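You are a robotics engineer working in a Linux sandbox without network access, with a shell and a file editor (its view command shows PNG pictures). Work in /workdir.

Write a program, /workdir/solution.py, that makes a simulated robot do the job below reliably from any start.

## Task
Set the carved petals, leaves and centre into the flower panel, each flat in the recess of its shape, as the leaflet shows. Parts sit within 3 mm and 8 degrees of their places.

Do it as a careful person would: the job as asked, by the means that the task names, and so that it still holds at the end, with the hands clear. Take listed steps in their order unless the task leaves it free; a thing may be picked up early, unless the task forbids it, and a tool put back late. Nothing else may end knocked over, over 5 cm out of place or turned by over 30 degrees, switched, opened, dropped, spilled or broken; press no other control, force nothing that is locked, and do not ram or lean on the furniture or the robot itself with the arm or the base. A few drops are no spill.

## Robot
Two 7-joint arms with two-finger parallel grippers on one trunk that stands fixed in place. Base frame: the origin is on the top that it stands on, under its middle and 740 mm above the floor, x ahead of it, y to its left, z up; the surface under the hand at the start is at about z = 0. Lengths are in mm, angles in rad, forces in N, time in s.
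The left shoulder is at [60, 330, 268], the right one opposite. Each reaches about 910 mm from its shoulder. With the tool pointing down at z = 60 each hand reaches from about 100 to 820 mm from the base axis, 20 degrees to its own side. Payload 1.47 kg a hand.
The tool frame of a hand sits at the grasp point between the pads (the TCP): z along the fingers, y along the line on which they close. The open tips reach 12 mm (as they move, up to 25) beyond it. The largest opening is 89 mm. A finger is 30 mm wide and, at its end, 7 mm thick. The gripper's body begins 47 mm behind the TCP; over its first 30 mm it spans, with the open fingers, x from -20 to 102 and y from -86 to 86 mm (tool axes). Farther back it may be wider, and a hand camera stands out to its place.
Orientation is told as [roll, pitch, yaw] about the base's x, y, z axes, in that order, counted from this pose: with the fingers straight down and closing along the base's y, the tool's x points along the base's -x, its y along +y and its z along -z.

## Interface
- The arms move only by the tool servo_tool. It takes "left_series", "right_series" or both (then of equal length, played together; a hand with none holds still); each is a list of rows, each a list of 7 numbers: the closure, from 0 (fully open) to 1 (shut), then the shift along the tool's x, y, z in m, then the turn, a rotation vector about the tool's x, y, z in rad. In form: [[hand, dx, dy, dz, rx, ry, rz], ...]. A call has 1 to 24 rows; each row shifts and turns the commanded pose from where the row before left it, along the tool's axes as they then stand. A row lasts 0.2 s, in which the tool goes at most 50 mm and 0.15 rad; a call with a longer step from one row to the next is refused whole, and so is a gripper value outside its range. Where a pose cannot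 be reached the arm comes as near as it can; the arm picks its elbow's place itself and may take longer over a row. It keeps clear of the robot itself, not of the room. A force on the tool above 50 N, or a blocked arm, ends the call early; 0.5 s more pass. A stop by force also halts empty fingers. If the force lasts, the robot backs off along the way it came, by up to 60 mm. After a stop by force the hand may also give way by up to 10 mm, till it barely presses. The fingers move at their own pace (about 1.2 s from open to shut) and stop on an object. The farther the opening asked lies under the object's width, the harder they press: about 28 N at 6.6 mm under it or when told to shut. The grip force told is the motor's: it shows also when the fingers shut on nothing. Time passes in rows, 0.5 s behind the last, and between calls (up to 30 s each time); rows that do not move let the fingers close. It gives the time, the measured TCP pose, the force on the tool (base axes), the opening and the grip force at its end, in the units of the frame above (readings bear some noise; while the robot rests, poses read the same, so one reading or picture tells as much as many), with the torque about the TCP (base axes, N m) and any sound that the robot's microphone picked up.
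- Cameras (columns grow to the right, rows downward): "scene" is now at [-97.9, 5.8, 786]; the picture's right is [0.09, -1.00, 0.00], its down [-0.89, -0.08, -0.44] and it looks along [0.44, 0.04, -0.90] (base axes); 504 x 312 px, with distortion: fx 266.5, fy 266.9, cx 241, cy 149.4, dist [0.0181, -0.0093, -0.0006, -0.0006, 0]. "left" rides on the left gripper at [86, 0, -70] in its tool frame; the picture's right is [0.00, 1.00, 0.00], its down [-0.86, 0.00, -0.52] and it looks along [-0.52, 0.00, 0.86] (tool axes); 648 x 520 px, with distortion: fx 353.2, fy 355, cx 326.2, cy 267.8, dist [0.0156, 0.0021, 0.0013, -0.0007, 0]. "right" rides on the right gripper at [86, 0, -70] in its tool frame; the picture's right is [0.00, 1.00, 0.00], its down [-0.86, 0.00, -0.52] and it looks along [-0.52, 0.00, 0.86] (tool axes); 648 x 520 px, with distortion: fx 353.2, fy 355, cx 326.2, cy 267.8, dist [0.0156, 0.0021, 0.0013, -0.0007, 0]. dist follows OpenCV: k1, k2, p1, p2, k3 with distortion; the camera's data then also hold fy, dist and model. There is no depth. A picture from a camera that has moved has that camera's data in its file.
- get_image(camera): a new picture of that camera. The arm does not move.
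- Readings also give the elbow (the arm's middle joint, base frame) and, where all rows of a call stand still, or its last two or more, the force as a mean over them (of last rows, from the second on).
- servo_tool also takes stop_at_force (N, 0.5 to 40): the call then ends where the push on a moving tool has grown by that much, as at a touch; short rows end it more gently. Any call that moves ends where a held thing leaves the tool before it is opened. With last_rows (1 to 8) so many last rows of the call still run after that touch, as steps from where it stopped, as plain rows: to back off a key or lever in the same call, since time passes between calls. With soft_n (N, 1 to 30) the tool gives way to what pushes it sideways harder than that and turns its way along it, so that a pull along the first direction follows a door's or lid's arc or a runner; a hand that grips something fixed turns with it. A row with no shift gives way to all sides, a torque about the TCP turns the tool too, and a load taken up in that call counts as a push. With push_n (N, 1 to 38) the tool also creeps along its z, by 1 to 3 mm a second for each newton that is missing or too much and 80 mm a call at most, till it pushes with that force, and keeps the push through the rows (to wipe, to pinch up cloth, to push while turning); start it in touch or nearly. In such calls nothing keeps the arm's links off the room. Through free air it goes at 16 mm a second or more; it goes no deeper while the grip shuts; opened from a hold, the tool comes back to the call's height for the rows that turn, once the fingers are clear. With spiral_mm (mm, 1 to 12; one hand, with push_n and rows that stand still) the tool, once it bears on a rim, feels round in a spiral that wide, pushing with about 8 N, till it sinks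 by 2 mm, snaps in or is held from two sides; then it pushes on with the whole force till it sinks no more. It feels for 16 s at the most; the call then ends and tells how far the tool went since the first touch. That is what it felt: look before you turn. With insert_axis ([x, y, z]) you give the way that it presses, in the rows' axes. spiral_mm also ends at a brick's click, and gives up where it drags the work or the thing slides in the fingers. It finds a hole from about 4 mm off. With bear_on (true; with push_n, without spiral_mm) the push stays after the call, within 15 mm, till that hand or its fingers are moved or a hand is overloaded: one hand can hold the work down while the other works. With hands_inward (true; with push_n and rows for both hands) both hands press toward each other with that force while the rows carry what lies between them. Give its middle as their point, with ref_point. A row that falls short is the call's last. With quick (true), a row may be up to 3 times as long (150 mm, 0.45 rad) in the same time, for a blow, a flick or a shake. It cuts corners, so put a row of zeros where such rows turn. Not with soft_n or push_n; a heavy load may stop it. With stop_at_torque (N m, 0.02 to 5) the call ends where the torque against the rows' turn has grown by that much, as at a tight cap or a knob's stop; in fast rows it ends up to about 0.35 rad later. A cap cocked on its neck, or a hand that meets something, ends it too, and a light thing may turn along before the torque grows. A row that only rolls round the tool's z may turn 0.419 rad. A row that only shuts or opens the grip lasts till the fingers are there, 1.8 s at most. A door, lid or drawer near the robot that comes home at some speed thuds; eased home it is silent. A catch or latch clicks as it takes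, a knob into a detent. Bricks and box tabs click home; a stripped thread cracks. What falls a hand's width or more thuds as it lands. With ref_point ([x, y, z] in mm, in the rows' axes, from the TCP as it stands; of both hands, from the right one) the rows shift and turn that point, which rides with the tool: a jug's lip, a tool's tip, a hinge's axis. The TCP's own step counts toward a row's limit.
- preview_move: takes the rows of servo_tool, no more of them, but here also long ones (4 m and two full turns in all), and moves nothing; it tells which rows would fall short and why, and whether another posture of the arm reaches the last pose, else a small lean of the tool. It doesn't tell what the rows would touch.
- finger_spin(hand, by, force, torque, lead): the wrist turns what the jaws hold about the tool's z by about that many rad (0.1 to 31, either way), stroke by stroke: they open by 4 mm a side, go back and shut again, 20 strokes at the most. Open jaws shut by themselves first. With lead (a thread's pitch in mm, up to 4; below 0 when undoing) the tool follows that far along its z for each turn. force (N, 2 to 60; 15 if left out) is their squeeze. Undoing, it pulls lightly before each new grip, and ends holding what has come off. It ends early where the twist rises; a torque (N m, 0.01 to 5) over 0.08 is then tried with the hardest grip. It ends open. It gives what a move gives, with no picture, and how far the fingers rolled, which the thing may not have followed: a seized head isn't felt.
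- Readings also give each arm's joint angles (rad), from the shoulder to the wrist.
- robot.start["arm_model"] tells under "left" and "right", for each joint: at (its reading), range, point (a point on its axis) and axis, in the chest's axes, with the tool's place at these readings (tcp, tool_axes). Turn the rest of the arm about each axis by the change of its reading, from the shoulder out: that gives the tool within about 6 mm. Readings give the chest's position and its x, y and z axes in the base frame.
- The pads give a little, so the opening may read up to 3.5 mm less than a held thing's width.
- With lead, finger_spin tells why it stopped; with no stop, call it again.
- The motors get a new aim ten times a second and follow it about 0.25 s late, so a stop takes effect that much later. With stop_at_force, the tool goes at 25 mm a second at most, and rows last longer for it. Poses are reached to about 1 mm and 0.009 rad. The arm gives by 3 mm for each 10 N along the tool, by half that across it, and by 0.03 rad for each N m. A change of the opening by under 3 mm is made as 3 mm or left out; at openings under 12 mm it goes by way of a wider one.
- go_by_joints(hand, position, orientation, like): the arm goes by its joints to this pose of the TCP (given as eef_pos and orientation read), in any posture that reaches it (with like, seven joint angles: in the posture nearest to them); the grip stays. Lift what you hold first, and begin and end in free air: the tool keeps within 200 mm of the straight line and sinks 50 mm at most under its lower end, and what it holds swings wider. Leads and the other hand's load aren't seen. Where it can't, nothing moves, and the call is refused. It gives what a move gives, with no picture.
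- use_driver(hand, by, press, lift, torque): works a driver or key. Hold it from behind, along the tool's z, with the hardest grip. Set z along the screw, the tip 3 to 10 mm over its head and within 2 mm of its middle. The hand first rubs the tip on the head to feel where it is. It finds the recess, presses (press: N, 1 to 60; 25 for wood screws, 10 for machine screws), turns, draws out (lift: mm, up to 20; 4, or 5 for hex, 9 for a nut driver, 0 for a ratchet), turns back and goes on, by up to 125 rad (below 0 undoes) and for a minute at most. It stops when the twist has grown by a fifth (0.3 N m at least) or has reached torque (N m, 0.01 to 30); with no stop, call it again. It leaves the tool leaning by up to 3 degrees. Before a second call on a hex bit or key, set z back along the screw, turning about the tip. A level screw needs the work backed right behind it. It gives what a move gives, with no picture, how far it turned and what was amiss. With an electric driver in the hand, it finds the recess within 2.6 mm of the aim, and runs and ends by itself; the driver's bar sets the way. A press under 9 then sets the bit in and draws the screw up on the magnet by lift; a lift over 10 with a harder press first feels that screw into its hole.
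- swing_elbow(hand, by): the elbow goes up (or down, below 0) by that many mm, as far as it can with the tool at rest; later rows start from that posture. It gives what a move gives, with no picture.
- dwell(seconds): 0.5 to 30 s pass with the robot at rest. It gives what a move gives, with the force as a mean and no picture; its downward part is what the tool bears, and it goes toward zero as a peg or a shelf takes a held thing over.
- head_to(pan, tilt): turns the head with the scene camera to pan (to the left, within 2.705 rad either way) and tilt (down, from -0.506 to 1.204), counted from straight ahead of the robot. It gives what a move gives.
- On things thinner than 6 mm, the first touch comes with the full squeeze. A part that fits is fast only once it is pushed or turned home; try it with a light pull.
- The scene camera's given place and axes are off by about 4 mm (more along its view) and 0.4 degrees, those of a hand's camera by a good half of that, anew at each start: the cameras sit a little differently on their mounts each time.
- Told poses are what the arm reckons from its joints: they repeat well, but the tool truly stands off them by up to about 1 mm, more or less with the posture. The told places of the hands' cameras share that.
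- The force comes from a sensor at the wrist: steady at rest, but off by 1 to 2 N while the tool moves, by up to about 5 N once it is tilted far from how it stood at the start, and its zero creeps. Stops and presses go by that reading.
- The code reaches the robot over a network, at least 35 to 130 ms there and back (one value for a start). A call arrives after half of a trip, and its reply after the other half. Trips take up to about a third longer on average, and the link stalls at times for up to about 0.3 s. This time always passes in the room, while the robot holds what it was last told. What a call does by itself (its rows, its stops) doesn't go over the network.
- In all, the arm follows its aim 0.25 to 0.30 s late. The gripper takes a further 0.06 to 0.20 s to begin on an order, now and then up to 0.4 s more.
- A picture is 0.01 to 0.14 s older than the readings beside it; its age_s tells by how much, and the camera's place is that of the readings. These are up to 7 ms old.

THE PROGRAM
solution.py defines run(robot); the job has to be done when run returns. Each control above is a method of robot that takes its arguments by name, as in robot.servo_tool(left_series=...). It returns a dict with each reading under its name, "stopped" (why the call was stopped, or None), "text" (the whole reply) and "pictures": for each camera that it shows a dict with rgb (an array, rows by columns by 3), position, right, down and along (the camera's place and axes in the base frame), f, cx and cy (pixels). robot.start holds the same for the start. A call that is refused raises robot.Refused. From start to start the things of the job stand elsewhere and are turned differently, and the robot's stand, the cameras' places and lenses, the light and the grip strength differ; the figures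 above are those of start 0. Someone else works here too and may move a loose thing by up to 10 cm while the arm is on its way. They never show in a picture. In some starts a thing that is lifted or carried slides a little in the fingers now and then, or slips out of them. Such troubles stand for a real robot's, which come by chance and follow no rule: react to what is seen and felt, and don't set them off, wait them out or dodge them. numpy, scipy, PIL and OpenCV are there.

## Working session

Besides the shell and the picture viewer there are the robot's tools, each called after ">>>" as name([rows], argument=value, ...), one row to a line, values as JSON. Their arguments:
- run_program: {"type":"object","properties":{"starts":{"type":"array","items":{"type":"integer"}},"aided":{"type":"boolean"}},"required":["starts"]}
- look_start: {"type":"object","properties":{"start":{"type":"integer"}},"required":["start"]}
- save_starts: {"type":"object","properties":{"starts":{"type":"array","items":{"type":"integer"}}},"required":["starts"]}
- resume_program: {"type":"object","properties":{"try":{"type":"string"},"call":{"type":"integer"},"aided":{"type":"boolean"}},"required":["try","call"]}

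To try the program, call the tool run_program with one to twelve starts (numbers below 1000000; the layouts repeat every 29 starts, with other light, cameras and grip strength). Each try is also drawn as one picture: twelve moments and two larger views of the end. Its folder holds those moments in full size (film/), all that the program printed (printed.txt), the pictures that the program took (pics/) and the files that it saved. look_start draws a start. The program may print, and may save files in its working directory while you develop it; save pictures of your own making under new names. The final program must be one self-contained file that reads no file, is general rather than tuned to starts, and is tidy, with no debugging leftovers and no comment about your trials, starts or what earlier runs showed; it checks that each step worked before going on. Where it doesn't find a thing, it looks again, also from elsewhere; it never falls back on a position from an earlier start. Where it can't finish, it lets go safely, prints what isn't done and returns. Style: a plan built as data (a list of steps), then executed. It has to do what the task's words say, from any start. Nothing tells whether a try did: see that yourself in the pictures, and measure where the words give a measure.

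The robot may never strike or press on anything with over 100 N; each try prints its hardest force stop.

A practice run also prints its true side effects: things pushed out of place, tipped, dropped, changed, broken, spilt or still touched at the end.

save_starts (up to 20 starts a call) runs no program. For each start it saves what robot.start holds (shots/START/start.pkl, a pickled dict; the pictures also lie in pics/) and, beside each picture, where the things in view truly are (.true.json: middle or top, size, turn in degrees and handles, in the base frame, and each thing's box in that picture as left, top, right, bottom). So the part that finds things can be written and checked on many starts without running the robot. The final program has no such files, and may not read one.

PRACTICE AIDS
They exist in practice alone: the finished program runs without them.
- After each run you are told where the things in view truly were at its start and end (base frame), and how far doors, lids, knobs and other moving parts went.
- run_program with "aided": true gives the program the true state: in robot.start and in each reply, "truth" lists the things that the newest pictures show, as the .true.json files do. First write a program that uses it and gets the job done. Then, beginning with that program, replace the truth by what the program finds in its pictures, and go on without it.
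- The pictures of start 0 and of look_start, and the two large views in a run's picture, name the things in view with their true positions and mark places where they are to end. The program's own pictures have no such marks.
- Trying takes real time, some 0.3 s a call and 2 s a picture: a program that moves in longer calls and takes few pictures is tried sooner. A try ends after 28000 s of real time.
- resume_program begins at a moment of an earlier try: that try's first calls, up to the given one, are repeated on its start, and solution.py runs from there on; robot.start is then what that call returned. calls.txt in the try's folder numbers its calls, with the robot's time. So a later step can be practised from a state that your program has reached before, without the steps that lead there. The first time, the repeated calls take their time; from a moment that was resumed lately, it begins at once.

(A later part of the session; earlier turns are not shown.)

```bash
cd /workdir; ls; wc -l src/*.py; cat src/a_base.py src/b_vision.py
```

```text
dev
pics
runs
shots
solution.py
src
src_v1
src_v2
start0
  198 src/a_base.py
  280 src/b_vision.py
   77 src/c_panel.py
   78 src/c_stray.py
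   94 src/d_room.py
  240 src/e_arm.py
  433 src/f_plan.py
  510 src/g_job.py
 1910 total
"""Sets the carved petals, leaves and centre into the flower panel, in the leaflet's order.

Lengths are in mm, angles in rad. A pose is a 4 x 4 matrix. A part's own frame lies in the middle
of its foot, with x along its length (outward, once it is set) and z up.
"""
from collections import Counter, namedtuple
from contextlib import suppress
from dataclasses import dataclass
from functools import cached_property
from itertools import chain, islice, product

import cv2
import numpy as np
from scipy import ndimage
from scipy.spatial.transform import Rotation

UP = np.array([0.0, 0.0, 1.0])


class Trouble(Exception):
    """A step did not work out."""


# ---------------------------------------------------------------- poses

def turn(axis, angle):
    """Poses turned about x (0), y (1) or z (2); the angle may be an array."""
    angle = np.asarray(angle, float)
    pose = np.tile(np.eye(4), angle.shape + (1, 1))
    i, j = (axis + 1) % 3, (axis + 2) % 3
    pose[..., i, i] = pose[..., j, j] = np.cos(angle)
    pose[..., j, i], pose[..., i, j] = np.sin(angle), -np.sin(angle)
    return pose


def shift(x=0.0, y=0.0, z=0.0):
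    """Shifted poses; the lengths may be arrays."""
    offset = np.stack(np.broadcast_arrays(x, y, z), -1)
    pose = np.tile(np.eye(4), offset.shape[:-1] + (1, 1))
    pose[..., :3, 3] = offset
    return pose


def upright(x, y, z, yaw):
    return shift(x, y, z) @ turn(2, yaw)


def nudged(pose, step):
    """The pose shifted by step[:3] and turned about its own origin by step[3:], in outer axes."""
    new = pose.copy()
    new[:3, :3] = Rotation.from_rotvec(step[3:]).as_matrix() @ pose[:3, :3]
    new[:3, 3] += step[:3]
    return new


def difference(start, end):
    """The step that nudges start into end."""
    rotation = Rotation.from_matrix(end[:3, :3] @ start[:3, :3].T)
    return np.r_[end[:3, 3] - start[:3, 3], rotation.as_rotvec()]


def apply(pose, points):
    return points @ np.swapaxes(pose[..., :3, :3], -1, -2) + pose[..., None, :3, 3]


def yaw_of(pose):
    return np.arctan2(pose[..., 1, 0], pose[..., 0, 0])


def tilt_of(pose):
    return np.arccos(np.clip(pose[..., 2, 2], -1, 1))


def wrap(angle):
    return (angle + np.pi) % (2 * np.pi) - np.pi


def unit(vectors):
    return vectors / np.maximum(np.linalg.norm(vectors, axis=-1, keepdims=True), 1e-9)


def gap(one, other):
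    """The distance between two poses, seen from above."""
    return np.linalg.norm(one[..., :2, 3] - other[..., :2, 3], axis=-1)


def box(xs, ys, zs):
    return np.array([(x, y, z) for x in xs for y in ys for z in zs], float)


def at_height(outline, z):
    return np.c_[outline, np.full(len(outline), z)]


def outward(outline):
    """The outward normals of an outline that runs counterclockwise."""
    along = np.roll(outline, -1, 0) - np.roll(outline, 1, 0)
    return unit(np.c_[along[:, 1], -along[:, 0]])


# ---------------------------------------------------------------- the parts and the panel

def mirrored(half):
    return np.r_[half, (half * [1, -1])[-2:0:-1]]


def petal_outline(length, width, blunt=0.6, sharp=0.975):
    s = np.linspace(1, 0, 25)
    s = (1 - np.cos(np.pi * s)) / 4 + s * s / 2
    widest = blunt / (blunt + sharp)
    half = (s / widest) ** blunt * ((1 - s) / (1 - widest)) ** sharp * width / 2
    return mirrored(np.c_[(s - 0.5) * length, half])


def drop_outline(length, width, tip_radius):
    radius = width / 2
    corner = np.arccos((tip_radius - radius) / (length - radius - tip_radius))
    a, b = np.linspace(0, corner, 11), np.linspace(corner, np.pi, 5)
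    blunt = np.c_[length / 2 + radius * (np.cos(a) - 1), radius * np.sin(a)]
    tip = np.c_[tip_radius * (np.cos(b) + 1) - length / 2, tip_radius * np.sin(b)]
    return mirrored(np.r_[blunt, np.linspace(blunt[-1], tip[0], 5)[1:-1], tip])


def disc_outline(diameter):
    a = np.arange(32) * np.pi / 16
    return np.c_[np.cos(a), np.sin(a)] * diameter / 2


@dataclass(frozen=True, eq=False)
class Shape:
    """A kind of part: a straight prism with a rounded shoulder."""
    name: str
    outline: np.ndarray
    shoulder: float
    height: float
    crown: float
    colour: tuple

    @cached_property
    def points(self):
        """The corners of its hull."""
        size = np.ptp(self.outline, axis=0)
        rings = [(0.3, 0.0), (0.0, 0.6), (0.0, self.shoulder),
                 (0.3 * self.crown, 0.3 * self.shoulder + 0.7 * self.height), (self.crown, self.height)]
        return np.concatenate([at_height(self.outline * (1 - 2 * inset / size), z) for inset, z in rings])

    @property
    def middle(self):
        return np.array([[0.0, 0.0, self.height / 2]])


# Colours are log(red / green), log(blue / green).
ROUND = Shape("round petal", drop_outline(26.5, 23.1, 5.4), 16.5, 20.6, 3.5, (0.60, -0.61))
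LONG = Shape("long petal", petal_outline(56.7, 32.2), 12.9, 16.2, 6.0, (0.24, -0.36))
SHORT = Shape("short petal", petal_outline(42.6, 32.2), 12.9, 16.2, 5.6, (0.35, -0.92))
LEAF = Shape("leaf", petal_outline(68.8, 36.2), 12.7, 16.2, 5.8, (-0.10, -0.63))
CENTRE = Shape("centre", disc_outline(33.3), 27.5, 31.2, 5.5, (0.36, -0.23))
SHAPES = (ROUND, LONG, SHORT, LEAF, CENTRE)
MAT, TABLE, PALE = (0.34, 0.11), (-0.02, -0.28), (0.06, -0.07)
PANEL_WOOD, RECESS_WOOD = (0.67, -0.52), (0.44, -0.39)

PANEL_HALF = np.array([96.0, 186.0])
PANEL_TOP, RECESS_FLOOR, RECESS_PLAY = 18.0, 12.2, 0.3
CLAMPS = [box((x - 11.5, x + 11.5), (y - 14.5, y + 14.5), (0, 28)) for x in (-54, 54) for y in (-191, 191)]

Recess = namedtuple("Recess", "shape pose")


def ring_of(shape, count, first, pose):
    return [Recess(shape, turn(2, first + 2 * np.pi * k / count) @ pose) for k in range(count)]


# The places of the parts in the panel's frame, whose y runs along the panel's length.
RECESSES = (ring_of(ROUND, 8, np.pi / 8, shift(33.4, 0, RECESS_FLOOR))
            + ring_of(LONG, 4, np.pi / 4, shift(71.5, 0, RECESS_FLOOR))
            + ring_of(SHORT, 4, 0, shift(64.4, 0, RECESS_FLOOR))
            + ring_of(LEAF, 2, 0, upright(-11.9, 134.3, RECESS_FLOOR, 1.988))
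            + ring_of(CENTRE, 1, 0, shift(0, 0, RECESS_FLOOR)))


# ---------------------------------------------------------------- the gripper

FULL_OPENING = 88.8
FINGER_HALF_WIDTH = 15.0


def fingertip(opening):
    """How far the fingertips reach beyond the TCP."""
    return np.interp(opening, [0, 18, 26.7, 36, 44.8, 62, 88.8], [24.6, 25.6, 25.4, 24.6, 23.7, 20.5, 12.3])


def finger_hulls(opening):
    """Convex pieces that hold both fingers and their links, in the tool's frame."""
    tip, pad, wide = fingertip(opening), opening / 2, (-FINGER_HALF_WIDTH, FINGER_HALF_WIDTH)
    one = [box(wide, (pad, pad + 7), (tip, tip - 18)),
           box(wide, (pad, pad + 13), (tip - 18, tip - 42)),
           np.r_[box((-13, 13), (pad + 3, pad + 23), (tip - 40,)), box((-16, 16), (10, 56), (-52,))]]
    return one + [piece * [1, -1, 1] for piece in one]


# ---------------------------------------------------------------- pictures

def rigid(axes, origin):
    """The pose whose x, y and z axes come nearest to the given ones."""
    left, _, right = np.linalg.svd(np.array(axes, float).T)
    pose = shift(*origin)
    pose[:3, :3] = left @ right
    return pose


def camera_pose(picture):
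    return rigid([picture["right"], picture["down"], picture["along"]], picture["position"])


class Camera:
    """A hand camera: where it sits on the tool, and its colour cast."""

    def __init__(self, mount):
        self.told_mount = self.mount = mount
        self.cast = np.zeros(2)


class View:
    """One picture of a hand camera."""

    def __init__(self, picture, camera, opening):
        self.camera, self.opening = camera, opening
        self.tool = camera_pose(picture) @ np.linalg.inv(camera.told_mount)
        self.lens = np.array([[picture["f"], 0, picture["cx"]],
                              [0, picture.get("fy", picture["f"]), picture["cy"]], [0, 0, 1]])
        self.distortion = np.array(picture.get("dist", np.zeros(5)), float)
        # The camera sharpens brightness and blurs colour; give both the same softness.
        ycc = cv2.cvtColor(np.asarray(picture["rgb"], np.float32), cv2.COLOR_RGB2YCrCb)
        ycc[..., 0] = cv2.GaussianBlur(ycc[..., 0], (0, 0), 1.2)
        ycc[..., 1:] = cv2.GaussianBlur(ycc[..., 1:], (0, 0), 0.6)
        self.rgb = np.maximum(cv2.cvtColor(ycc, cv2.COLOR_YCrCb2RGB), 0) + 3
        self.size = self.rgb.shape[:2]

    @property
    def pose(self):
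        return self.tool @ self.camera.mount

    @property
    def eye(self):
        return self.pose[:3, 3]

    def project(self, points):
        pose = self.pose
        local = (points - pose[:3, 3]) @ pose[:3, :3]
        depth = np.maximum(local[..., 2], 1e-3)
        x, y = np.clip(local[..., 0] / depth, -4, 4), np.clip(local[..., 1] / depth, -4, 4)
        k1, k2, p1, p2, k3 = self.distortion
        r2 = np.minimum(x * x + y * y, 4)
        radial = 1 + r2 * (k1 + r2 * (k2 + r2 * k3))
        bent = np.stack([x * radial + 2 * p1 * x * y + p2 * (r2 + 2 * x * x),
                         y * radial + 2 * p2 * x * y + p1 * (r2 + 2 * y * y)], -1)
        return bent * np.diag(self.lens)[:2] + self.lens[:2, 2]

    def locate(self, pixel, z):
        """The point at height z that a pixel shows."""
        x, y = cv2.undistortPoints(np.reshape(pixel, (1, 1, 2)).astype(float), self.lens, self.distortion)[0, 0]
        ray = self.pose[:3, :3] @ [x, y, 1]
        return self.eye + ray * (z - self.eye[2]) / min(ray[2], -1e-3)

    def covered(self, hulls, margin=0):
        """The pixels that convex bodies cover, widened by a margin."""
        mask = np.zeros(self.size, np.uint8)
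        for points in hulls:
            corners = cv2.convexHull(np.round(self.project(points) * 16).astype(np.int32))
            cv2.fillConvexPoly(mask, corners, 1, shift=4)
        return grown(mask, margin)

    def fingers(self, margin):
        return self.covered([apply(self.tool, piece) for piece in finger_hulls(self.opening)], margin)

    def pick(self, image, pixels, outside):
        """The image's values at the nearest pixels."""
        column, row = np.moveaxis(np.round(pixels).astype(int), -1, 0)
        inside = (column >= 0) & (column < self.size[1]) & (row >= 0) & (row < self.size[0])
        return np.where(inside, image[row * inside, column * inside], outside)

    def colour(self, rgb):
        """log(red / green) and log(blue / green), made up for the camera's cast and for bleaching in bright light."""
        logs = np.log(rgb)
        bleached = np.clip((rgb.max(-1, keepdims=True) - 225) / 30, 0, 1)
        return (logs[..., ::2] - logs[..., 1:2] - self.camera.cast.astype(np.float32)) * (1 + 0.5 * bleached)

    def unlike(self, *colours):
        """For each of the colours, how far every pixel is from it."""
        own = self.colour(self.rgb)
        return np.array([np.hypot(own[..., 0] - u, own[..., 1] - v) for u, v in colours])


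def grown(mask, pixels):
    """A mask widened (or, below 0, narrowed) by so many pixels."""
    disc = cv2.getStructuringElement(cv2.MORPH_ELLIPSE, (2 * abs(pixels) + 1,) * 2)
    return (cv2.dilate if pixels > 0 else cv2.erode)(mask.astype(np.uint8), disc) > 0


def blobs(mask, least):
    """The connected regions of a mask that have at least so many pixels."""
    count, labels, stats, _ = cv2.connectedComponentsWithStats(mask.astype(np.uint8), connectivity=4)
    return [labels == i for i in range(1, count) if stats[i, cv2.CC_STAT_AREA] >= least]


def measure_cast(views):
    """Sets a camera's colour cast from how it shows the mat and the table."""
    camera = views[0].camera
    for _ in range(3):
        colours = np.concatenate([view.colour(view.rgb[::4, ::4][view.rgb[::4, ::4].max(-1) < 245])
                                  for view in views])
        errors = [colours - known for known in (MAT, TABLE)]
        errors = [error[np.linalg.norm(error, axis=1) < 0.17] for error in errors]
        errors = [np.median(error, axis=0) for error in errors if len(error) > 500]
        if errors:
            camera.cast = camera.cast + np.mean(errors, axis=0)


def edge_offsets(view, pixels, normals, reach):
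    """Finds the border between two colours along each normal, within so many pixels.

    Gives the offsets, how clear each border is, and the colours on its inner side. Each pixel is
    split into shares of both colours, so that shading does not shift the border.
    """
    steps = np.arange(-reach - 2.5, reach + 2.6, 0.5)
    at = (pixels[:, None] + normals[:, None] * steps[:, None]).astype(np.float32)
    profile = cv2.remap(view.rgb, at[..., 0], at[..., 1], cv2.INTER_LINEAR, borderMode=cv2.BORDER_REPLICATE)
    profile = profile.astype(float)
    sides = np.stack([profile[:, :3].mean(1), profile[:, -3:].mean(1)], 1)
    tie = 0.01 * np.linalg.norm(sides, axis=2).prod(1)[:, None, None]
    gram = sides @ sides.transpose(0, 2, 1) + tie + np.eye(2)
    shares = np.linalg.solve(gram, sides @ profile.transpose(0, 2, 1) + tie)
    outer = np.clip(shares[:, 1] / np.maximum(shares.sum(1), 0.2), -0.2, 1.2)
    slope = outer[:, 4:] - outer[:, :-4]
    peak, best = slope.max(1), slope.argmax(1)
    weight = np.maximum(slope - 0.5 * peak[:, None], 0) * (abs(np.arange(slope.shape[1]) - best[:, None]) < 6)
    offsets = weight @ steps[2:-2] / np.maximum(weight.sum(1), 1e-9)
    contrast = np.log(sides[:, 0] / sides[:, 1])
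    contrast = np.linalg.norm(contrast - 0.8 * contrast.mean(1, keepdims=True), axis=1)
    clear = np.clip(contrast / 0.15, 0, 1) * (peak > 0.3) * (abs(offsets) < reach + 0.5)
    return offsets, clear, view.colour(sides[:, 0])


def settle(misses, weights, start, leeway, tolerance):
    """Robust least squares: misses far over the tolerance count little; the unknowns stay about 0 by their leeway."""
    x = start
    for _ in range(3):
        miss = misses(x)
        slopes = np.stack([misses(x + 1e-5 * axis) - miss for axis in np.eye(len(x))]) / 1e-5
        pull = slopes * weights / (1 + (miss / tolerance) ** 2)
        x = x - np.linalg.solve(pull @ slopes.T + np.diag(leeway ** -2.0), pull @ miss + x / leeway ** 2)
    return x


# ---------------------------------------------------------------- finding the parts

Fit = namedtuple("Fit", "pose agreement seen")
LYING = np.array([15, 15, 0.7, 0.003, 0.003, 0.6])
SURE = 0.74


def silhouette(view, shape, pose, count=100):
    """Evenly spread points of a part (in its own frame) on its outline in a view, and the normals there."""
    points = shape.points
    pixels = view.project(apply(pose, points))
    order = cv2.convexHull(pixels.astype(np.float32), returnPoints=False).ravel()
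    order = np.r_[order, order[0]]
    run = np.r_[0, np.cumsum(np.linalg.norm(np.diff(pixels[order], axis=0), axis=1))]
    spread = np.arange(count) * run[-1] / count
    rim = np.stack([np.interp(spread, run, column) for column in points[order].T], 1)
    return rim, outward(view.project(apply(pose, rim)))


def fit_part(views, shape, guess, leeway, reaches=(5, 3, 2, 2), hidden=None):
    """Fits a part's outline to its edges in the views.

    The leeway tells how far the pose may lie from the guess (x, y, z and the turns about them).
    The result's agreement is the share of the outline in sight that lies on an edge of the part.
    """
    hidden = hidden or [view.fingers(4) for view in views]
    step, agreement, seen = np.zeros(6), 0.0, 0.0
    for reach in reaches:
        edges, in_sight = [], 0
        for view, mask in zip(views, hidden):
            rim, normals = silhouette(view, shape, nudged(guess, step))
            pixels = view.project(apply(nudged(guess, step), rim))
            offsets, clear, colours = edge_offsets(view, pixels, normals, reach)
            free = ~view.pick(mask, pixels, True) & ~view.pick(mask, pixels + 3 * normals, True)
            weights = free * clear * (np.linalg.norm(colours - shape.colour, axis=1) < 0.4)
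            edges.append((view, rim, normals, pixels + normals * offsets[:, None], weights))
            in_sight += free.sum()

        def misses(x):
            pose = nudged(guess, x)
            return np.concatenate([((view.project(apply(pose, rim)) - found) * normals).sum(1)
                                   for view, rim, normals, found, _ in edges])

        weights = np.concatenate([edge[-1] for edge in edges])
        step = settle(misses, weights, step, leeway, 0.3 * reach)
        agreement = ((abs(misses(step)) < 0.9) & (weights > 0.2)).sum() / max(in_sight, 1)
        seen = in_sight / len(weights)
    return Fit(nudged(guess, step), agreement, seen)


def right_end(view, shape, pose, hidden):
    """What the end that faces the camera says for a pose: 1 for a plain foot, -1 for a carved foot or a plain top."""
    facing = unit(view.eye - pose[:3, 3]) @ pose[:3, 2]
    face = np.concatenate([shape.outline * scale for scale in np.linspace(0.1, 0.7, 8)])
    pixels = view.project(apply(pose, at_height(face, shape.height * (facing > 0))))
    if abs(facing) < 0.5 or view.pick(hidden, pixels, True).any():
        return 0.0
    brightness = np.log(ndimage.map_coordinates(view.rgb[..., 1], pixels.T[::-1], order=1, mode="nearest"))
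    # A plain face still shows the grain, which runs along the part.
    grain = np.c_[face[:, 0], np.vander(face[:, 1] / 10, 7)]
    relief = np.std(brightness - grain @ np.linalg.lstsq(grain, brightness, rcond=None)[0])
    carved = np.clip(2 * np.log(relief / 0.018 + 1e-6), -1, 1)
    return min(carved, 0.0) if facing > 0 else -carved


def overlap(view, shape, pose, blob, hidden):
    """Intersection over union of a part's outline with a blob's hull."""
    body = view.covered([apply(pose, shape.points)]) & ~hidden
    blob = blob.astype(np.uint8)
    blob = (cv2.fillConvexPoly(blob, cv2.convexHull(cv2.findNonZero(blob)), 1) > 0) & ~hidden
    return (body & blob).sum() / max((body | blob).sum(), 1)


def part_masks(view):
    """For each kind of part, the pixels that may show it."""
    unlike = view.unlike(*[shape.colour for shape in SHAPES], MAT, TABLE, PALE)
    parts, backdrop = unlike[:len(SHAPES)], unlike[len(SHAPES):].min(0)
    nearest = parts.min(0)
    return {shape: grown(grown((own < backdrop) & (own < nearest + 0.1) & (own < 0.45), -2), 2)
            for shape, own in zip(SHAPES, parts)}


def standard_form(pixels):
    """The convex hull of pixels, centred and scaled to an area of 1000, with its former middle and area."""
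    hull = cv2.convexHull(pixels.astype(np.float32))
    moments = cv2.moments(hull)
    area = max(moments["m00"], 1e-6)
    middle = np.array([moments["m10"], moments["m01"]]) / area
    return ((hull - middle) * np.sqrt(1000 / area)).astype(np.float32), middle, area


def match_blob(view, shape, blob):
    """Upright poses on the table in which a part would look like a blob, the likeliest first."""
    form, middle, area = standard_form(cv2.findNonZero(grown(blob, 1).astype(np.uint8)))
    x, y, _ = view.locate(middle, shape.height / 2)
    scores, poses = [], []
    for yaw in np.arange(1 if shape is CENTRE else 24) * np.pi / 12:
        own_form, own_middle, own_area = standard_form(view.project(apply(upright(x, y, 0, yaw), shape.points)))
        scores.append(cv2.intersectConvexConvex(form, own_form)[0] * (0.55 < area / own_area < 1.7))
        poses.append(upright(*view.locate(2 * middle - own_middle, shape.height / 2)[:2], 0, yaw))
    scores = np.array(scores)
    peaks = np.flatnonzero((scores >= np.roll(scores, 1)) & (scores >= np.roll(scores, -1)) & (scores > 780))
    return [poses[i] for i in peaks[np.argsort(-scores[peaks])][:3]]


def on_table(shape, pose):
    """The nearest pose in which the part stands upright on the table."""
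    return upright(*apply(pose, shape.middle)[0, :2], 0, 0.0 if shape is CENTRE else yaw_of(pose))


Sighting = namedtuple("Sighting", "shape pose score")


def sight_parts(view, hidden):
    """The parts that a view shows standing on the table."""
    sightings = []
    for shape, mask in part_masks(view).items():
        for blob in blobs(mask & ~hidden, 120):
            fits = [fit_part([view], shape, pose, LYING, hidden=[hidden]) for pose in match_blob(view, shape, blob)]
            scores = [fit.agreement * overlap(view, shape, fit.pose, grown(blob, 1), hidden) * (fit.seen > 0.5)
                      for fit in fits]
            if max(scores, default=0) > SURE:
                sightings.append(Sighting(shape, on_table(shape, fits[np.argmax(scores)].pose), max(scores)))
    return sightings
```

```bash
cd /workdir; cat src/g_job.py
```

```text
# ---------------------------------------------------------------- the job

SAFE_HEIGHT = 330.0
# For the left arm (the right one mirrors them): the camera's place, and the last joint's angle.
SURVEY = [((450, 530, 435), 0.9), ((250, 430, 435), 0.9), ((250, 130, 435), 1.7),
          ((500, 80, 435), 0.0), ((500, 380, 435), 0.0), ((200, 480, 435), -0.9)]
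SECOND_SURVEY = [((250, 580, 435), -1.7), ((350, 430, 435), -0.9), ((350, 80, 435), -1.7),
                 ((600, 380, 435), 0.0), ((250, 230, 435), 0.9)]
PARKED = ((410, 570, SAFE_HEIGHT + 50), 0.0)
# Close looks at a place: the last joint's angle and the camera's slant.
SIDES = ((-1.8, 0.6), (0.0, 0.2), (1.8, 0.6))
HELD = np.array([2.0, 2.0, 0.7, 0.002, 0.002, 0.08])
SUNK_WITHIN, FLUSH_WITHIN = 2.6, 1.5


class Job:
    def __init__(self, robot):
        self.arms = [Arm(robot, "left"), Arm(robot, "right")]
        self.world = Planner(self.arms)
        self.parked = set()
        self.views, self.known, self.searched = [], [], []

    # ---- getting about

    @staticmethod
    def station(arm, place, twist):
        """A place and yaw given for the left arm, for this arm."""
        sign = np.sign(arm.shoulder[1])
        place = np.array(place) * [1, sign, 1]
        return place, arm.yaw_for(place, sign * twist)

    @staticmethod
    def fly(arm, pose):
        """Moves to a pose, both ends being above everything."""
        ways = [arm.sweep(arm.pose, pose, bulge) for bulge in BULGES]
        arm.follow([min(ways, key=lambda way: np.sum(arm.posture(way)[0] < 0))])

    def travel(self, arm, pose, opening, then=()):
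        """Takes an empty hand to a pose, if there is a way and the arm could go on along the further legs."""
        for legs in islice(self.world.routes(arm, arm.pose, pose, max(opening, arm.opening), self.world.solids()), 2):
            self.park(next(other for other in self.arms if other is not arm))
            if arm.would_reach([*legs, *then]):
                self.parked.discard(arm)
                arm.asked = opening
                arm.follow(legs)
                return True
        return False

    def escapes(self, arm):
        """Ways for a hand to get above everything, going aside on the way if need be; the clearest first."""
        inward, solids = unit((arm.shoulder - arm.pose[:3, 3]) * [1, 1, 0]), self.world.solids()
        asides = [step * turn(2, k * np.pi / 3)[:3, :3] @ inward for step in (60, 150) for k in (0, 3, 1, -1, 2, -2)]
        ways = []
        for aside, share in product([np.zeros(3)] + asides, (0.5, 0.0)):
            middle = shift(*aside + share * (SAFE_HEIGHT - arm.pose[2, 3]) * UP) @ arm.pose
            ways.append([line(arm.pose, middle), line(middle, raised(middle, SAFE_HEIGHT - middle[2, 3]))])
        return sorted(ways, key=lambda legs: np.sum(self.world.clearance(
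            arm, np.concatenate(legs), arm.opening, solids, least_ease=-1) < 0))[:12]

    def park(self, arm):
        if arm in self.parked:
            return
        place, yaw = self.station(arm, *PARKED)
        pose = upright(*place, yaw) @ DOWN
        if self.world.room:
            with suppress(Trouble):
                arm.follow_any(self.world.routes(arm, arm.pose, pose, arm.opening, self.world.solids()))
            if arm.pose[2, 3] < SAFE_HEIGHT - 20 and not arm.follow_any(self.escapes(arm)):
                raise Trouble(f"the {arm.side} hand cannot be raised")
        if gap(arm.pose, pose) > 12:
            with suppress(Trouble):
                self.fly(arm, pose)
        if gap(arm.pose, pose) > 12 or abs(arm.joints[2]) > 0.2:
            arm.straighten(pose)
        self.parked.add(arm)

    def clear_hands(self):
        for arm in self.arms:
            self.park(arm)

    def raise_hands(self):
        for arm in self.arms:
            arm.asked = FULL_OPENING
            arm.go(shift(z=max(0, SAFE_HEIGHT - arm.pose[2, 3])) @ arm.pose, 45)
        for arm in sorted(self.arms, key=lambda arm: -abs(arm.pose[1, 3])):
            arm.go(arm.pose @ turn(2, np.clip(arm.twist, -1.5, 1.5) - arm.twist), 45)
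            self.park(arm)

    # ---- looking

    def views_of(self, point, distance, count=3):
        """Pictures of a point from several sides, by the better placed arm first."""
        views = []
        arms = sorted(self.arms, key=lambda arm: abs(np.linalg.norm(point - arm.shoulder) - 470))
        for arm, (twist, slant) in product(arms, SIDES):
            earlier = [view.eye for view in views if view.camera is arm.camera]
            poses = self.world.outlooks(arm, point, distance, twist, slant, earlier)[:12:2]
            if len(views) < count and any(self.travel(arm, pose, FULL_OPENING) for pose in poses):
                views.append(arm.look())
        return views

    def overview(self, stations):
        """Pictures of the whole table from above."""
        views = []
        self.clear_hands()
        for arm in self.arms:
            self.parked.discard(arm)
            arm.asked = FULL_OPENING
            for eye, twist in stations:
                self.fly(arm, arm.looking(*self.station(arm, eye, twist)))
                views.append(arm.look())
            measure_cast(views[-len(stations):])
            self.park(arm)
        return views

    def hidden_in(self, view):
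        """The pixels that the fingers, the panel and the parts in it cover."""
        world = self.world
        seated = [apply(world.seat(i), RECESSES[i].shape.points) for i in world.seated]
        return view.fingers(6) | view.covered(panel_hulls(world.panel) + seated, 1)

    def map_room(self):
        """Takes whatever the survey shows, other than the panel and the parts, for obstacles."""
        world = self.world
        self.known += [apply(pose, shape.points) for shape, pose in world.standing()]
        posts = [MAST] + [post for arm in self.arms for post in base_posts(arm.shoulder)]
        world.room = Room(self.views, panel_hulls(world.panel) + self.known, posts)

    def take_stock(self):
        """Finds the loose parts and the obstacles in the survey's pictures."""
        world = self.world
        sightings = [seen for view in self.views for seen in sight_parts(view, self.hidden_in(view))]
        world.loose, self.known = [], []

        def support(seen):
            return seen.score + sum(other.score for other in sightings
                                    if other.shape is seen.shape and gap(other.pose, seen.pose) < 8)

        for seen in sorted(sightings, key=support, reverse=True):
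            if world.missing(seen.shape) and all(gap(seen.pose, part.pose) > 20 for part in world.loose):
                world.loose.append(Part(seen.shape, seen.pose))
        self.map_room()

    def find_panel(self):
        """Finds the panel, and from close pictures of it where the cameras truly sit; tells whether it did."""
        world, rough = self.world, locate_panel(self.views)
        if rough is None:
            return False
        above = [view for view in self.views if gap(view.pose, rough) < 370]
        world.panel, _ = fit_panel(above, rough)
        self.take_stock()
        close = self.views_of(world.panel[:3, 3] + PANEL_TOP * UP, 200, 6)
        self.views += close
        world.panel, agreement = fit_panel(above + close, world.panel)
        return agreement > 0.55

    def survey(self):
        """Finds the panel, the parts and the obstacles."""
        found = False
        for stations in (SURVEY, SECOND_SURVEY):
            self.views += self.overview(stations)
            found = found or self.find_panel()
            if found:
                self.take_stock()
                if not any(self.world.missing(shape) for shape in SHAPES):
                    return
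        if not found:
            raise Trouble("the flower panel is not to be seen")

    def add(self, part):
        """Notes a further loose part; the room may have taken it for an obstacle."""
        self.world.loose.append(part)
        if self.world.room.free_around(part.middle[None]) < 0:
            self.map_room()

    def note(self, view):
        """Brings the upright loose parts up to date with a picture."""
        world, hidden = self.world, self.hidden_in(view)
        sightings = sorted(sight_parts(view, hidden), key=lambda seen: -seen.score)
        bare = ground_pixels(view, []) & ~hidden
        for part in [part for part in world.loose if not part.toppled]:
            near = [seen for seen in sightings if seen.shape is part.shape and gap(seen.pose, part.pose) < 15]
            pixels = view.project(apply(part.pose, 0.6 * part.shape.points + 0.4 * part.shape.middle))
            if near and (np.linalg.norm(view.eye - part.middle) < 300 or gap(near[0].pose, part.pose) > 5):
                part.pose = near[0].pose
            elif not near and view.pick(bare, pixels, False).mean() > 0.5:
                world.loose.remove(part)
        for seen in sightings:
            if (world.missing(seen.shape) and all(gap(seen.pose, part.pose) > 20 for part in world.loose)
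                    and np.linalg.norm(view.eye - seen.pose[:3, 3]) < 400
                    and right_end(view, seen.shape, seen.pose, hidden) == 0):
                self.add(Part(seen.shape, seen.pose))

    def clues(self, views, shape):
        return [clue_in(view, shape, self.world.panel, self.world.standing()) for view in views]

    def inspect(self, shape, place):
        """Looks closely at a place for a part of this kind and notes how it lies; tells whether it is there."""
        clues = self.clues(self.views_of(place, 170), shape)
        places, _ = likely_places(clues)
        distances = np.linalg.norm(places - place, axis=1)
        if len(clues) < 2 or distances.min(initial=np.inf) > 40:
            return False
        pose, quality = fit_tumbled(clues, shape, places[distances.argmin()])
        if quality < (0.55 if self.world.room.free_around(apply(pose, shape.middle)) > 0 else 0.8):
            return False
        recess = self.world.recess_under(shape, pose)
        if recess is None or not self.press_home(recess, self.arms[0]):
            self.add(Part(shape, on_table(shape, pose) if tilt_of(pose) < 0.15 and pose[2, 3] < 4 else pose))
        return True

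    def search(self, shape, point=None):
        """Finds a further part of this kind: round a point first, then on the whole table."""
        for stations in ([None] if point is not None else []) + [SURVEY, SECOND_SURVEY]:
            views = self.overview(stations) if stations else self.views_of(point, 280)
            places, strengths = likely_places(self.clues(views, shape))
            strengths += 0.4 * (self.world.room.free_around(places) > 0)
            for kind, place in self.searched:
                strengths -= 0.2 * (kind is shape) * (np.linalg.norm(places - place, axis=1) < 30)
            for place in places[np.argsort(-strengths)][:3]:
                if self.inspect(shape, place):
                    return
                self.searched.append((shape, place))
        raise Trouble(f"no {shape.name} is to be seen within reach")

    def find_again(self, part, point):
        """Forgets where a part was, and looks for it from that point on."""
        if part in self.world.loose:
            self.world.loose.remove(part)
        if self.world.missing(part.shape):
            self.search(part.shape, np.r_[point[:2], PANEL_TOP])

    def review(self):
        """Makes sure that every recess shows its part."""
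        world = self.world
        views = self.views_of(world.panel[:3, 3] + PANEL_TOP * UP, 280)
        for shape in SHAPES:
            clues = [clue_in(view, shape, world.panel, []) for view in views]
            for i in [i for i in world.seated if RECESSES[i].shape is shape]:
                top = apply(world.seat(i), at_height(shape.outline / 2, shape.height))
                if sum(view.pick(likeness, view.project(top), 0).sum() for view, _, likeness in clues) < 0:
                    world.seated.remove(i)
        if len(world.seated) < len(RECESSES):
            raise Trouble("not every recess shows its part")

    # ---- handling one part

    def approach(self, shape):
        """Chooses a move for a part of this kind and takes the hand above that part; None if there is none."""
        for arm in self.arms:
            if arm.askew:
                self.park(arm)
        for move in self.world.moves(shape):
            grasp = move.part.pose @ move.grip
            hover, deep, lifted = (backed(grasp, distance) for distance in (HOVER, -4, LIFT))
            carry = next(self.carry_routes(move, lifted, np.linalg.inv(move.grip), move.target), None)
            if carry and self.travel(move.arm, hover, move.opening, [
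                    line(hover, deep), line(deep, lifted), *carry, line(carry[-1][-1], move.target @ move.grip)]):
                return move
        return None

    def confirm(self, move):
        """Whether the part is seen to stand where the move expects it, or so near that the grip still fits."""
        part, shape, planned, view = move.part, move.part.shape, move.part.pose, move.arm.look()
        self.note(view)
        # Where its telling end is hidden, a part seems to fit in any turn; so what is known goes first.
        fit, fresh = (fit_part([view], shape, pose, LYING, hidden=[self.hidden_in(view)]) for pose in (planned, part.pose))
        fit = fresh if fresh.agreement > fit.agreement + 0.03 else fit
        if part not in self.world.loose or fit.agreement < 0.65:
            self.find_again(part, part.middle)
            return False
        part.pose = on_table(shape, fit.pose)
        moved = np.linalg.norm(apply(part.pose, shape.points) - apply(planned, shape.points), axis=1).max()
        cost, opening = self.world.pick_costs(move.arm, part, Grips(move.grip[None], np.array([move.width]), 0))
        fits = moved < 2.5 or (moved < 8 and np.isfinite(cost[0]) and opening[0] >= move.opening)
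        if not fits:
            self.world.avoid(move.arm, planned @ move.grip)
        return fits

    def carry_routes(self, move, start, held, target):
        points, solids = move.part.shape.points, self.world.solids(move.part)
        end = raised(target, CARRY - apply(target, points)[:, 2].min()) @ np.linalg.inv(held)
        return self.world.routes(move.arm, start, end, move.width, solids, apply(held, points[::3]))

    def carry(self, move, held, target):
        """Takes the held part to above its target, if there is a way."""
        return move.arm.follow_any(self.carry_routes(move, move.arm.pose, held, target), 30)

    @staticmethod
    def check_width(move):
        if abs(move.arm.opening - move.width + 0.5) > (7 if move.part.toppled else 3.5):
            raise Trouble(f"the fingers do not hold the {move.part.shape.name} as they should")

    def pick_up(self, move, away=backed):
        """Grasps and lifts the part; gives its pose in the tool's frame."""
        arm, part = move.arm, move.part
        pose = part.pose @ move.grip
        arm.go(away(pose, 24))
        if arm.feel(away(pose, 24), pose, 6):
            raise Trouble(f"the fingers met something beside a {part.shape.name}")
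        arm.set_opening(move.width - 12)
        self.check_width(move)
        held = np.linalg.inv(arm.pose) @ part.pose
        held[1, 3] = np.linalg.inv(move.grip)[1, 3]
        clear = raised(arm.pose, part.sunk)
        arm.follow([line(arm.pose, clear), line(clear, away(clear, LIFT))][not part.sunk:], 25)
        self.check_width(move)
        return held

    @staticmethod
    def check_hold(move, held):
        """The held part's pose in the tool's frame, and whether the hand's camera clearly shows it so."""
        view = move.arm.look()
        expected = view.tool @ held
        fit = fit_part([view], move.part.shape, expected, HELD, (6, 4, 3, 2, 2))
        if fit.agreement < 0.58:
            return held, False
        return np.linalg.inv(view.tool) @ raised(fit.pose, expected[2, 3] - fit.pose[2, 3]), True

    def put_down(self, move, held, target):
        """Puts the held part on the table and takes the hand away, if there is a way."""
        arm, part, pose = move.arm, move.part, target @ np.linalg.inv(held)
        if not self.carry(move, held, target):
            return False
        arm.go(raised(pose, 14))
        arm.feel(raised(pose, 14), raised(pose, -4), 3)
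        arm.set_opening(move.opening if target is part.pose else move.width + WIDE)
        part.pose, part.shifted = target, True
        arm.go(backed(arm.pose, HOVER))
        return True

    def set_aside(self, move, held):
        """Puts the held part down in the open, where it can be seen well, or else back where it stood."""
        spots = (placed.target for placed in islice(self.world.placings(move), 4))
        if not any(self.put_down(move, held, target) for target in chain(spots, [move.part.pose])):
            raise Trouble(f"there is no way to put the {move.part.shape.name} down")

    def insert(self, move, held):
        """Lowers the held part into its recess, feeling for it if need be; tells whether it sank in."""
        arm, seat = move.arm, move.target @ np.linalg.inv(held)
        if not self.carry(move, held, move.target):
            self.world.avoid(arm, seat)
            return False
        arm.go(raised(seat, 20))
        arm.feel(raised(seat, 20), raised(seat, -3), 3)
        for enough, options in ((FLUSH_WITHIN, {}), (SUNK_WITHIN, {"spiral_mm": 3})):
            if arm.pose[2, 3] - seat[2, 3] > enough:
                arm.push_down(6, **options)
        if arm.pose[2, 3] - seat[2, 3] > SUNK_WITHIN:
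            self.world.avoid(arm, seat)
            arm.lift(CARRY - PANEL_TOP)
            return False
        arm.set_opening(move.width + NARROW)
        move.part.pose = move.target
        arm.lift(CARRY)
        return True

    @staticmethod
    def touch(arm, pose):
        """Lowers shut fingers till they press lightly; gives how far above the pose that is."""
        arm.set_opening(0)
        arm.go(raised(pose, 12))
        arm.feel(raised(pose, 12), raised(pose, -5), 4)
        return arm.pose[2, 3] - pose[2, 3]

    def drag(self, move):
        """Slides a part along the table under the shut fingers."""
        arm, pose = move.arm, move.part.pose @ move.grip
        arm.go(backed(pose, 24))
        self.touch(arm, pose)
        arm.push_down(3, move.target @ np.linalg.inv(move.part.pose), stop_at_force=15)
        arm.lift(LIFT)
        move.part.pose = move.target

    def press_home(self, recess, first_arm):
        """Presses on the part in a recess with shut fingers, and counts it as set if its top then lies low enough."""
        world, height = self.world, 0.0
        world.seated.add(recess)
        for arm, pose in ((arm, pose) for arm in sorted(self.arms, key=lambda arm: arm is not first_arm)
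                          for pose in world.touching_poses(arm, RECESSES[recess].shape, world.seat(recess))[:4]):
            above = raised(pose, 22)
            if self.travel(arm, above, 0, [line(above, pose)]):
                height = self.touch(arm, pose)
                if height > FLUSH_WITHIN:
                    arm.push_down(10)
                    height = self.touch(arm, pose)
                arm.go(raised(pose, 35))
                break
        if height > SUNK_WITHIN:
            world.seated.remove(recess)
        return recess in world.seated

    def take_out(self, move, former):
        """Takes a part that sits badly out of its recess, and sets it aside."""
        self.world.loose.append(move.part)
        self.world.avoid(move.arm, move.target @ move.grip)
        if not self.travel(move.arm, raised(move.target @ move.grip, CARRY), move.width + NARROW):
            raise Trouble(f"there is no way back to the {move.part.shape.name}")
        held = self.pick_up(move, raised)
        move.part.pose = former
        self.set_aside(move, held)

    def deliver(self, move, held):
        """Takes the held part to its target; tells whether it did."""
        if move.recess is None:
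            return self.put_down(move, held, move.target)
        held, clear = self.check_hold(move, held)
        return (clear or move.part.shifted) and self.insert(move, held)

    def carry_out(self, move):
        """Takes the part to its target, or else sets it aside."""
        if not move.width:
            return self.drag(move)
        former, held = move.part.pose, self.pick_up(move)
        try:
            delivered = self.deliver(move, held)
        except Trouble:
            if not move.arm.holding:
                raise
            delivered = False
            self.world.avoid(move.arm, former @ move.grip)
        if not delivered:
            self.set_aside(move, held)
        elif move.recess is not None:
            self.world.loose.remove(move.part)
            if not self.press_home(move.recess, move.arm):
                self.take_out(move, former)

    @staticmethod
    def let_go(arm, opening):
        """Frees a hand after a mishap; what it still holds is first lowered till it stands."""
        if arm.holding:
            arm.feel(arm.pose, raised(arm.pose, -arm.pose[2, 3]), 3)
        arm.set_opening(opening)
        with suppress(Trouble):
            arm.go(raised(backed(arm.pose, LIFT), LIFT))

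    def look_further(self, shape):
        """Looks for a missing part of this kind, or else for more room round the known ones."""
        if self.world.missing(shape):
            return self.search(shape)
        for part in [part for part in self.world.loose if part.shape is shape]:
            self.views += self.views_of(part.middle, 220, 6)
            self.map_room()
            self.find_again(part, part.middle)
        raise Trouble(f"there is no way to take a {shape.name}")

    def attempt(self, shape):
        """Makes one move with a part of this kind, or looks about if there is none."""
        move = self.approach(shape)
        if move is None:
            return self.look_further(shape)
        # After a rough move, the part has to be looked at anew.
        rough = move.part.toppled or not move.width
        if rough:
            self.world.avoid(move.arm, move.part.pose @ move.grip)
        if rough or self.confirm(move):
            try:
                self.carry_out(move)
            except Trouble:
                point = (move.arm.pose @ np.linalg.inv(move.grip))[:3, 3]
                self.world.avoid(move.arm, move.arm.pose)
                self.let_go(move.arm, move.opening)
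                self.find_again(move.part, point)
            else:
                if rough:
                    self.find_again(move.part, move.part.middle)

    def set_part(self, shape):
        """Sets one part of this kind."""
        wanted, troubles = len(self.world.vacant(shape)) - 1, []
        for _ in range(24):
            try:
                self.attempt(shape)
            except Trouble as trouble:
                troubles.append(trouble)
                if len(troubles) == 5:
                    raise
                with suppress(Trouble):
                    self.clear_hands()
            if len(self.world.vacant(shape)) <= wanted:
                return
        raise Trouble(f"a {shape.name} would not go into its recess")

    def give_up(self, trouble):
        """Tells what is not done, and leaves the hands empty and clear as far as they can be moved."""
        left = Counter(recess.shape.name for i, recess in enumerate(RECESSES) if i not in self.world.seated)
        print(f"Not done: {trouble}. Still to be set:", ", ".join(f"{n} x {name}" for name, n in left.items()) or "nothing")
        for arm in self.arms:
            with suppress(Trouble):
                if arm.holding:
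                    self.let_go(arm, arm.opening + WIDE)
                self.park(arm)


# The parts are set in the leaflet's order, which is that of RECESSES.
PLAN = ([(Job.raise_hands,), (Job.survey,)]
        + [(Job.set_part, recess.shape) for recess in RECESSES]
        + [(Job.review,), (Job.clear_hands,)])


def run(robot):
    job = Job(robot)
    try:
        for step, *arguments in PLAN:
            step(job, *arguments)
    except Trouble as trouble:
        job.give_up(trouble)
```

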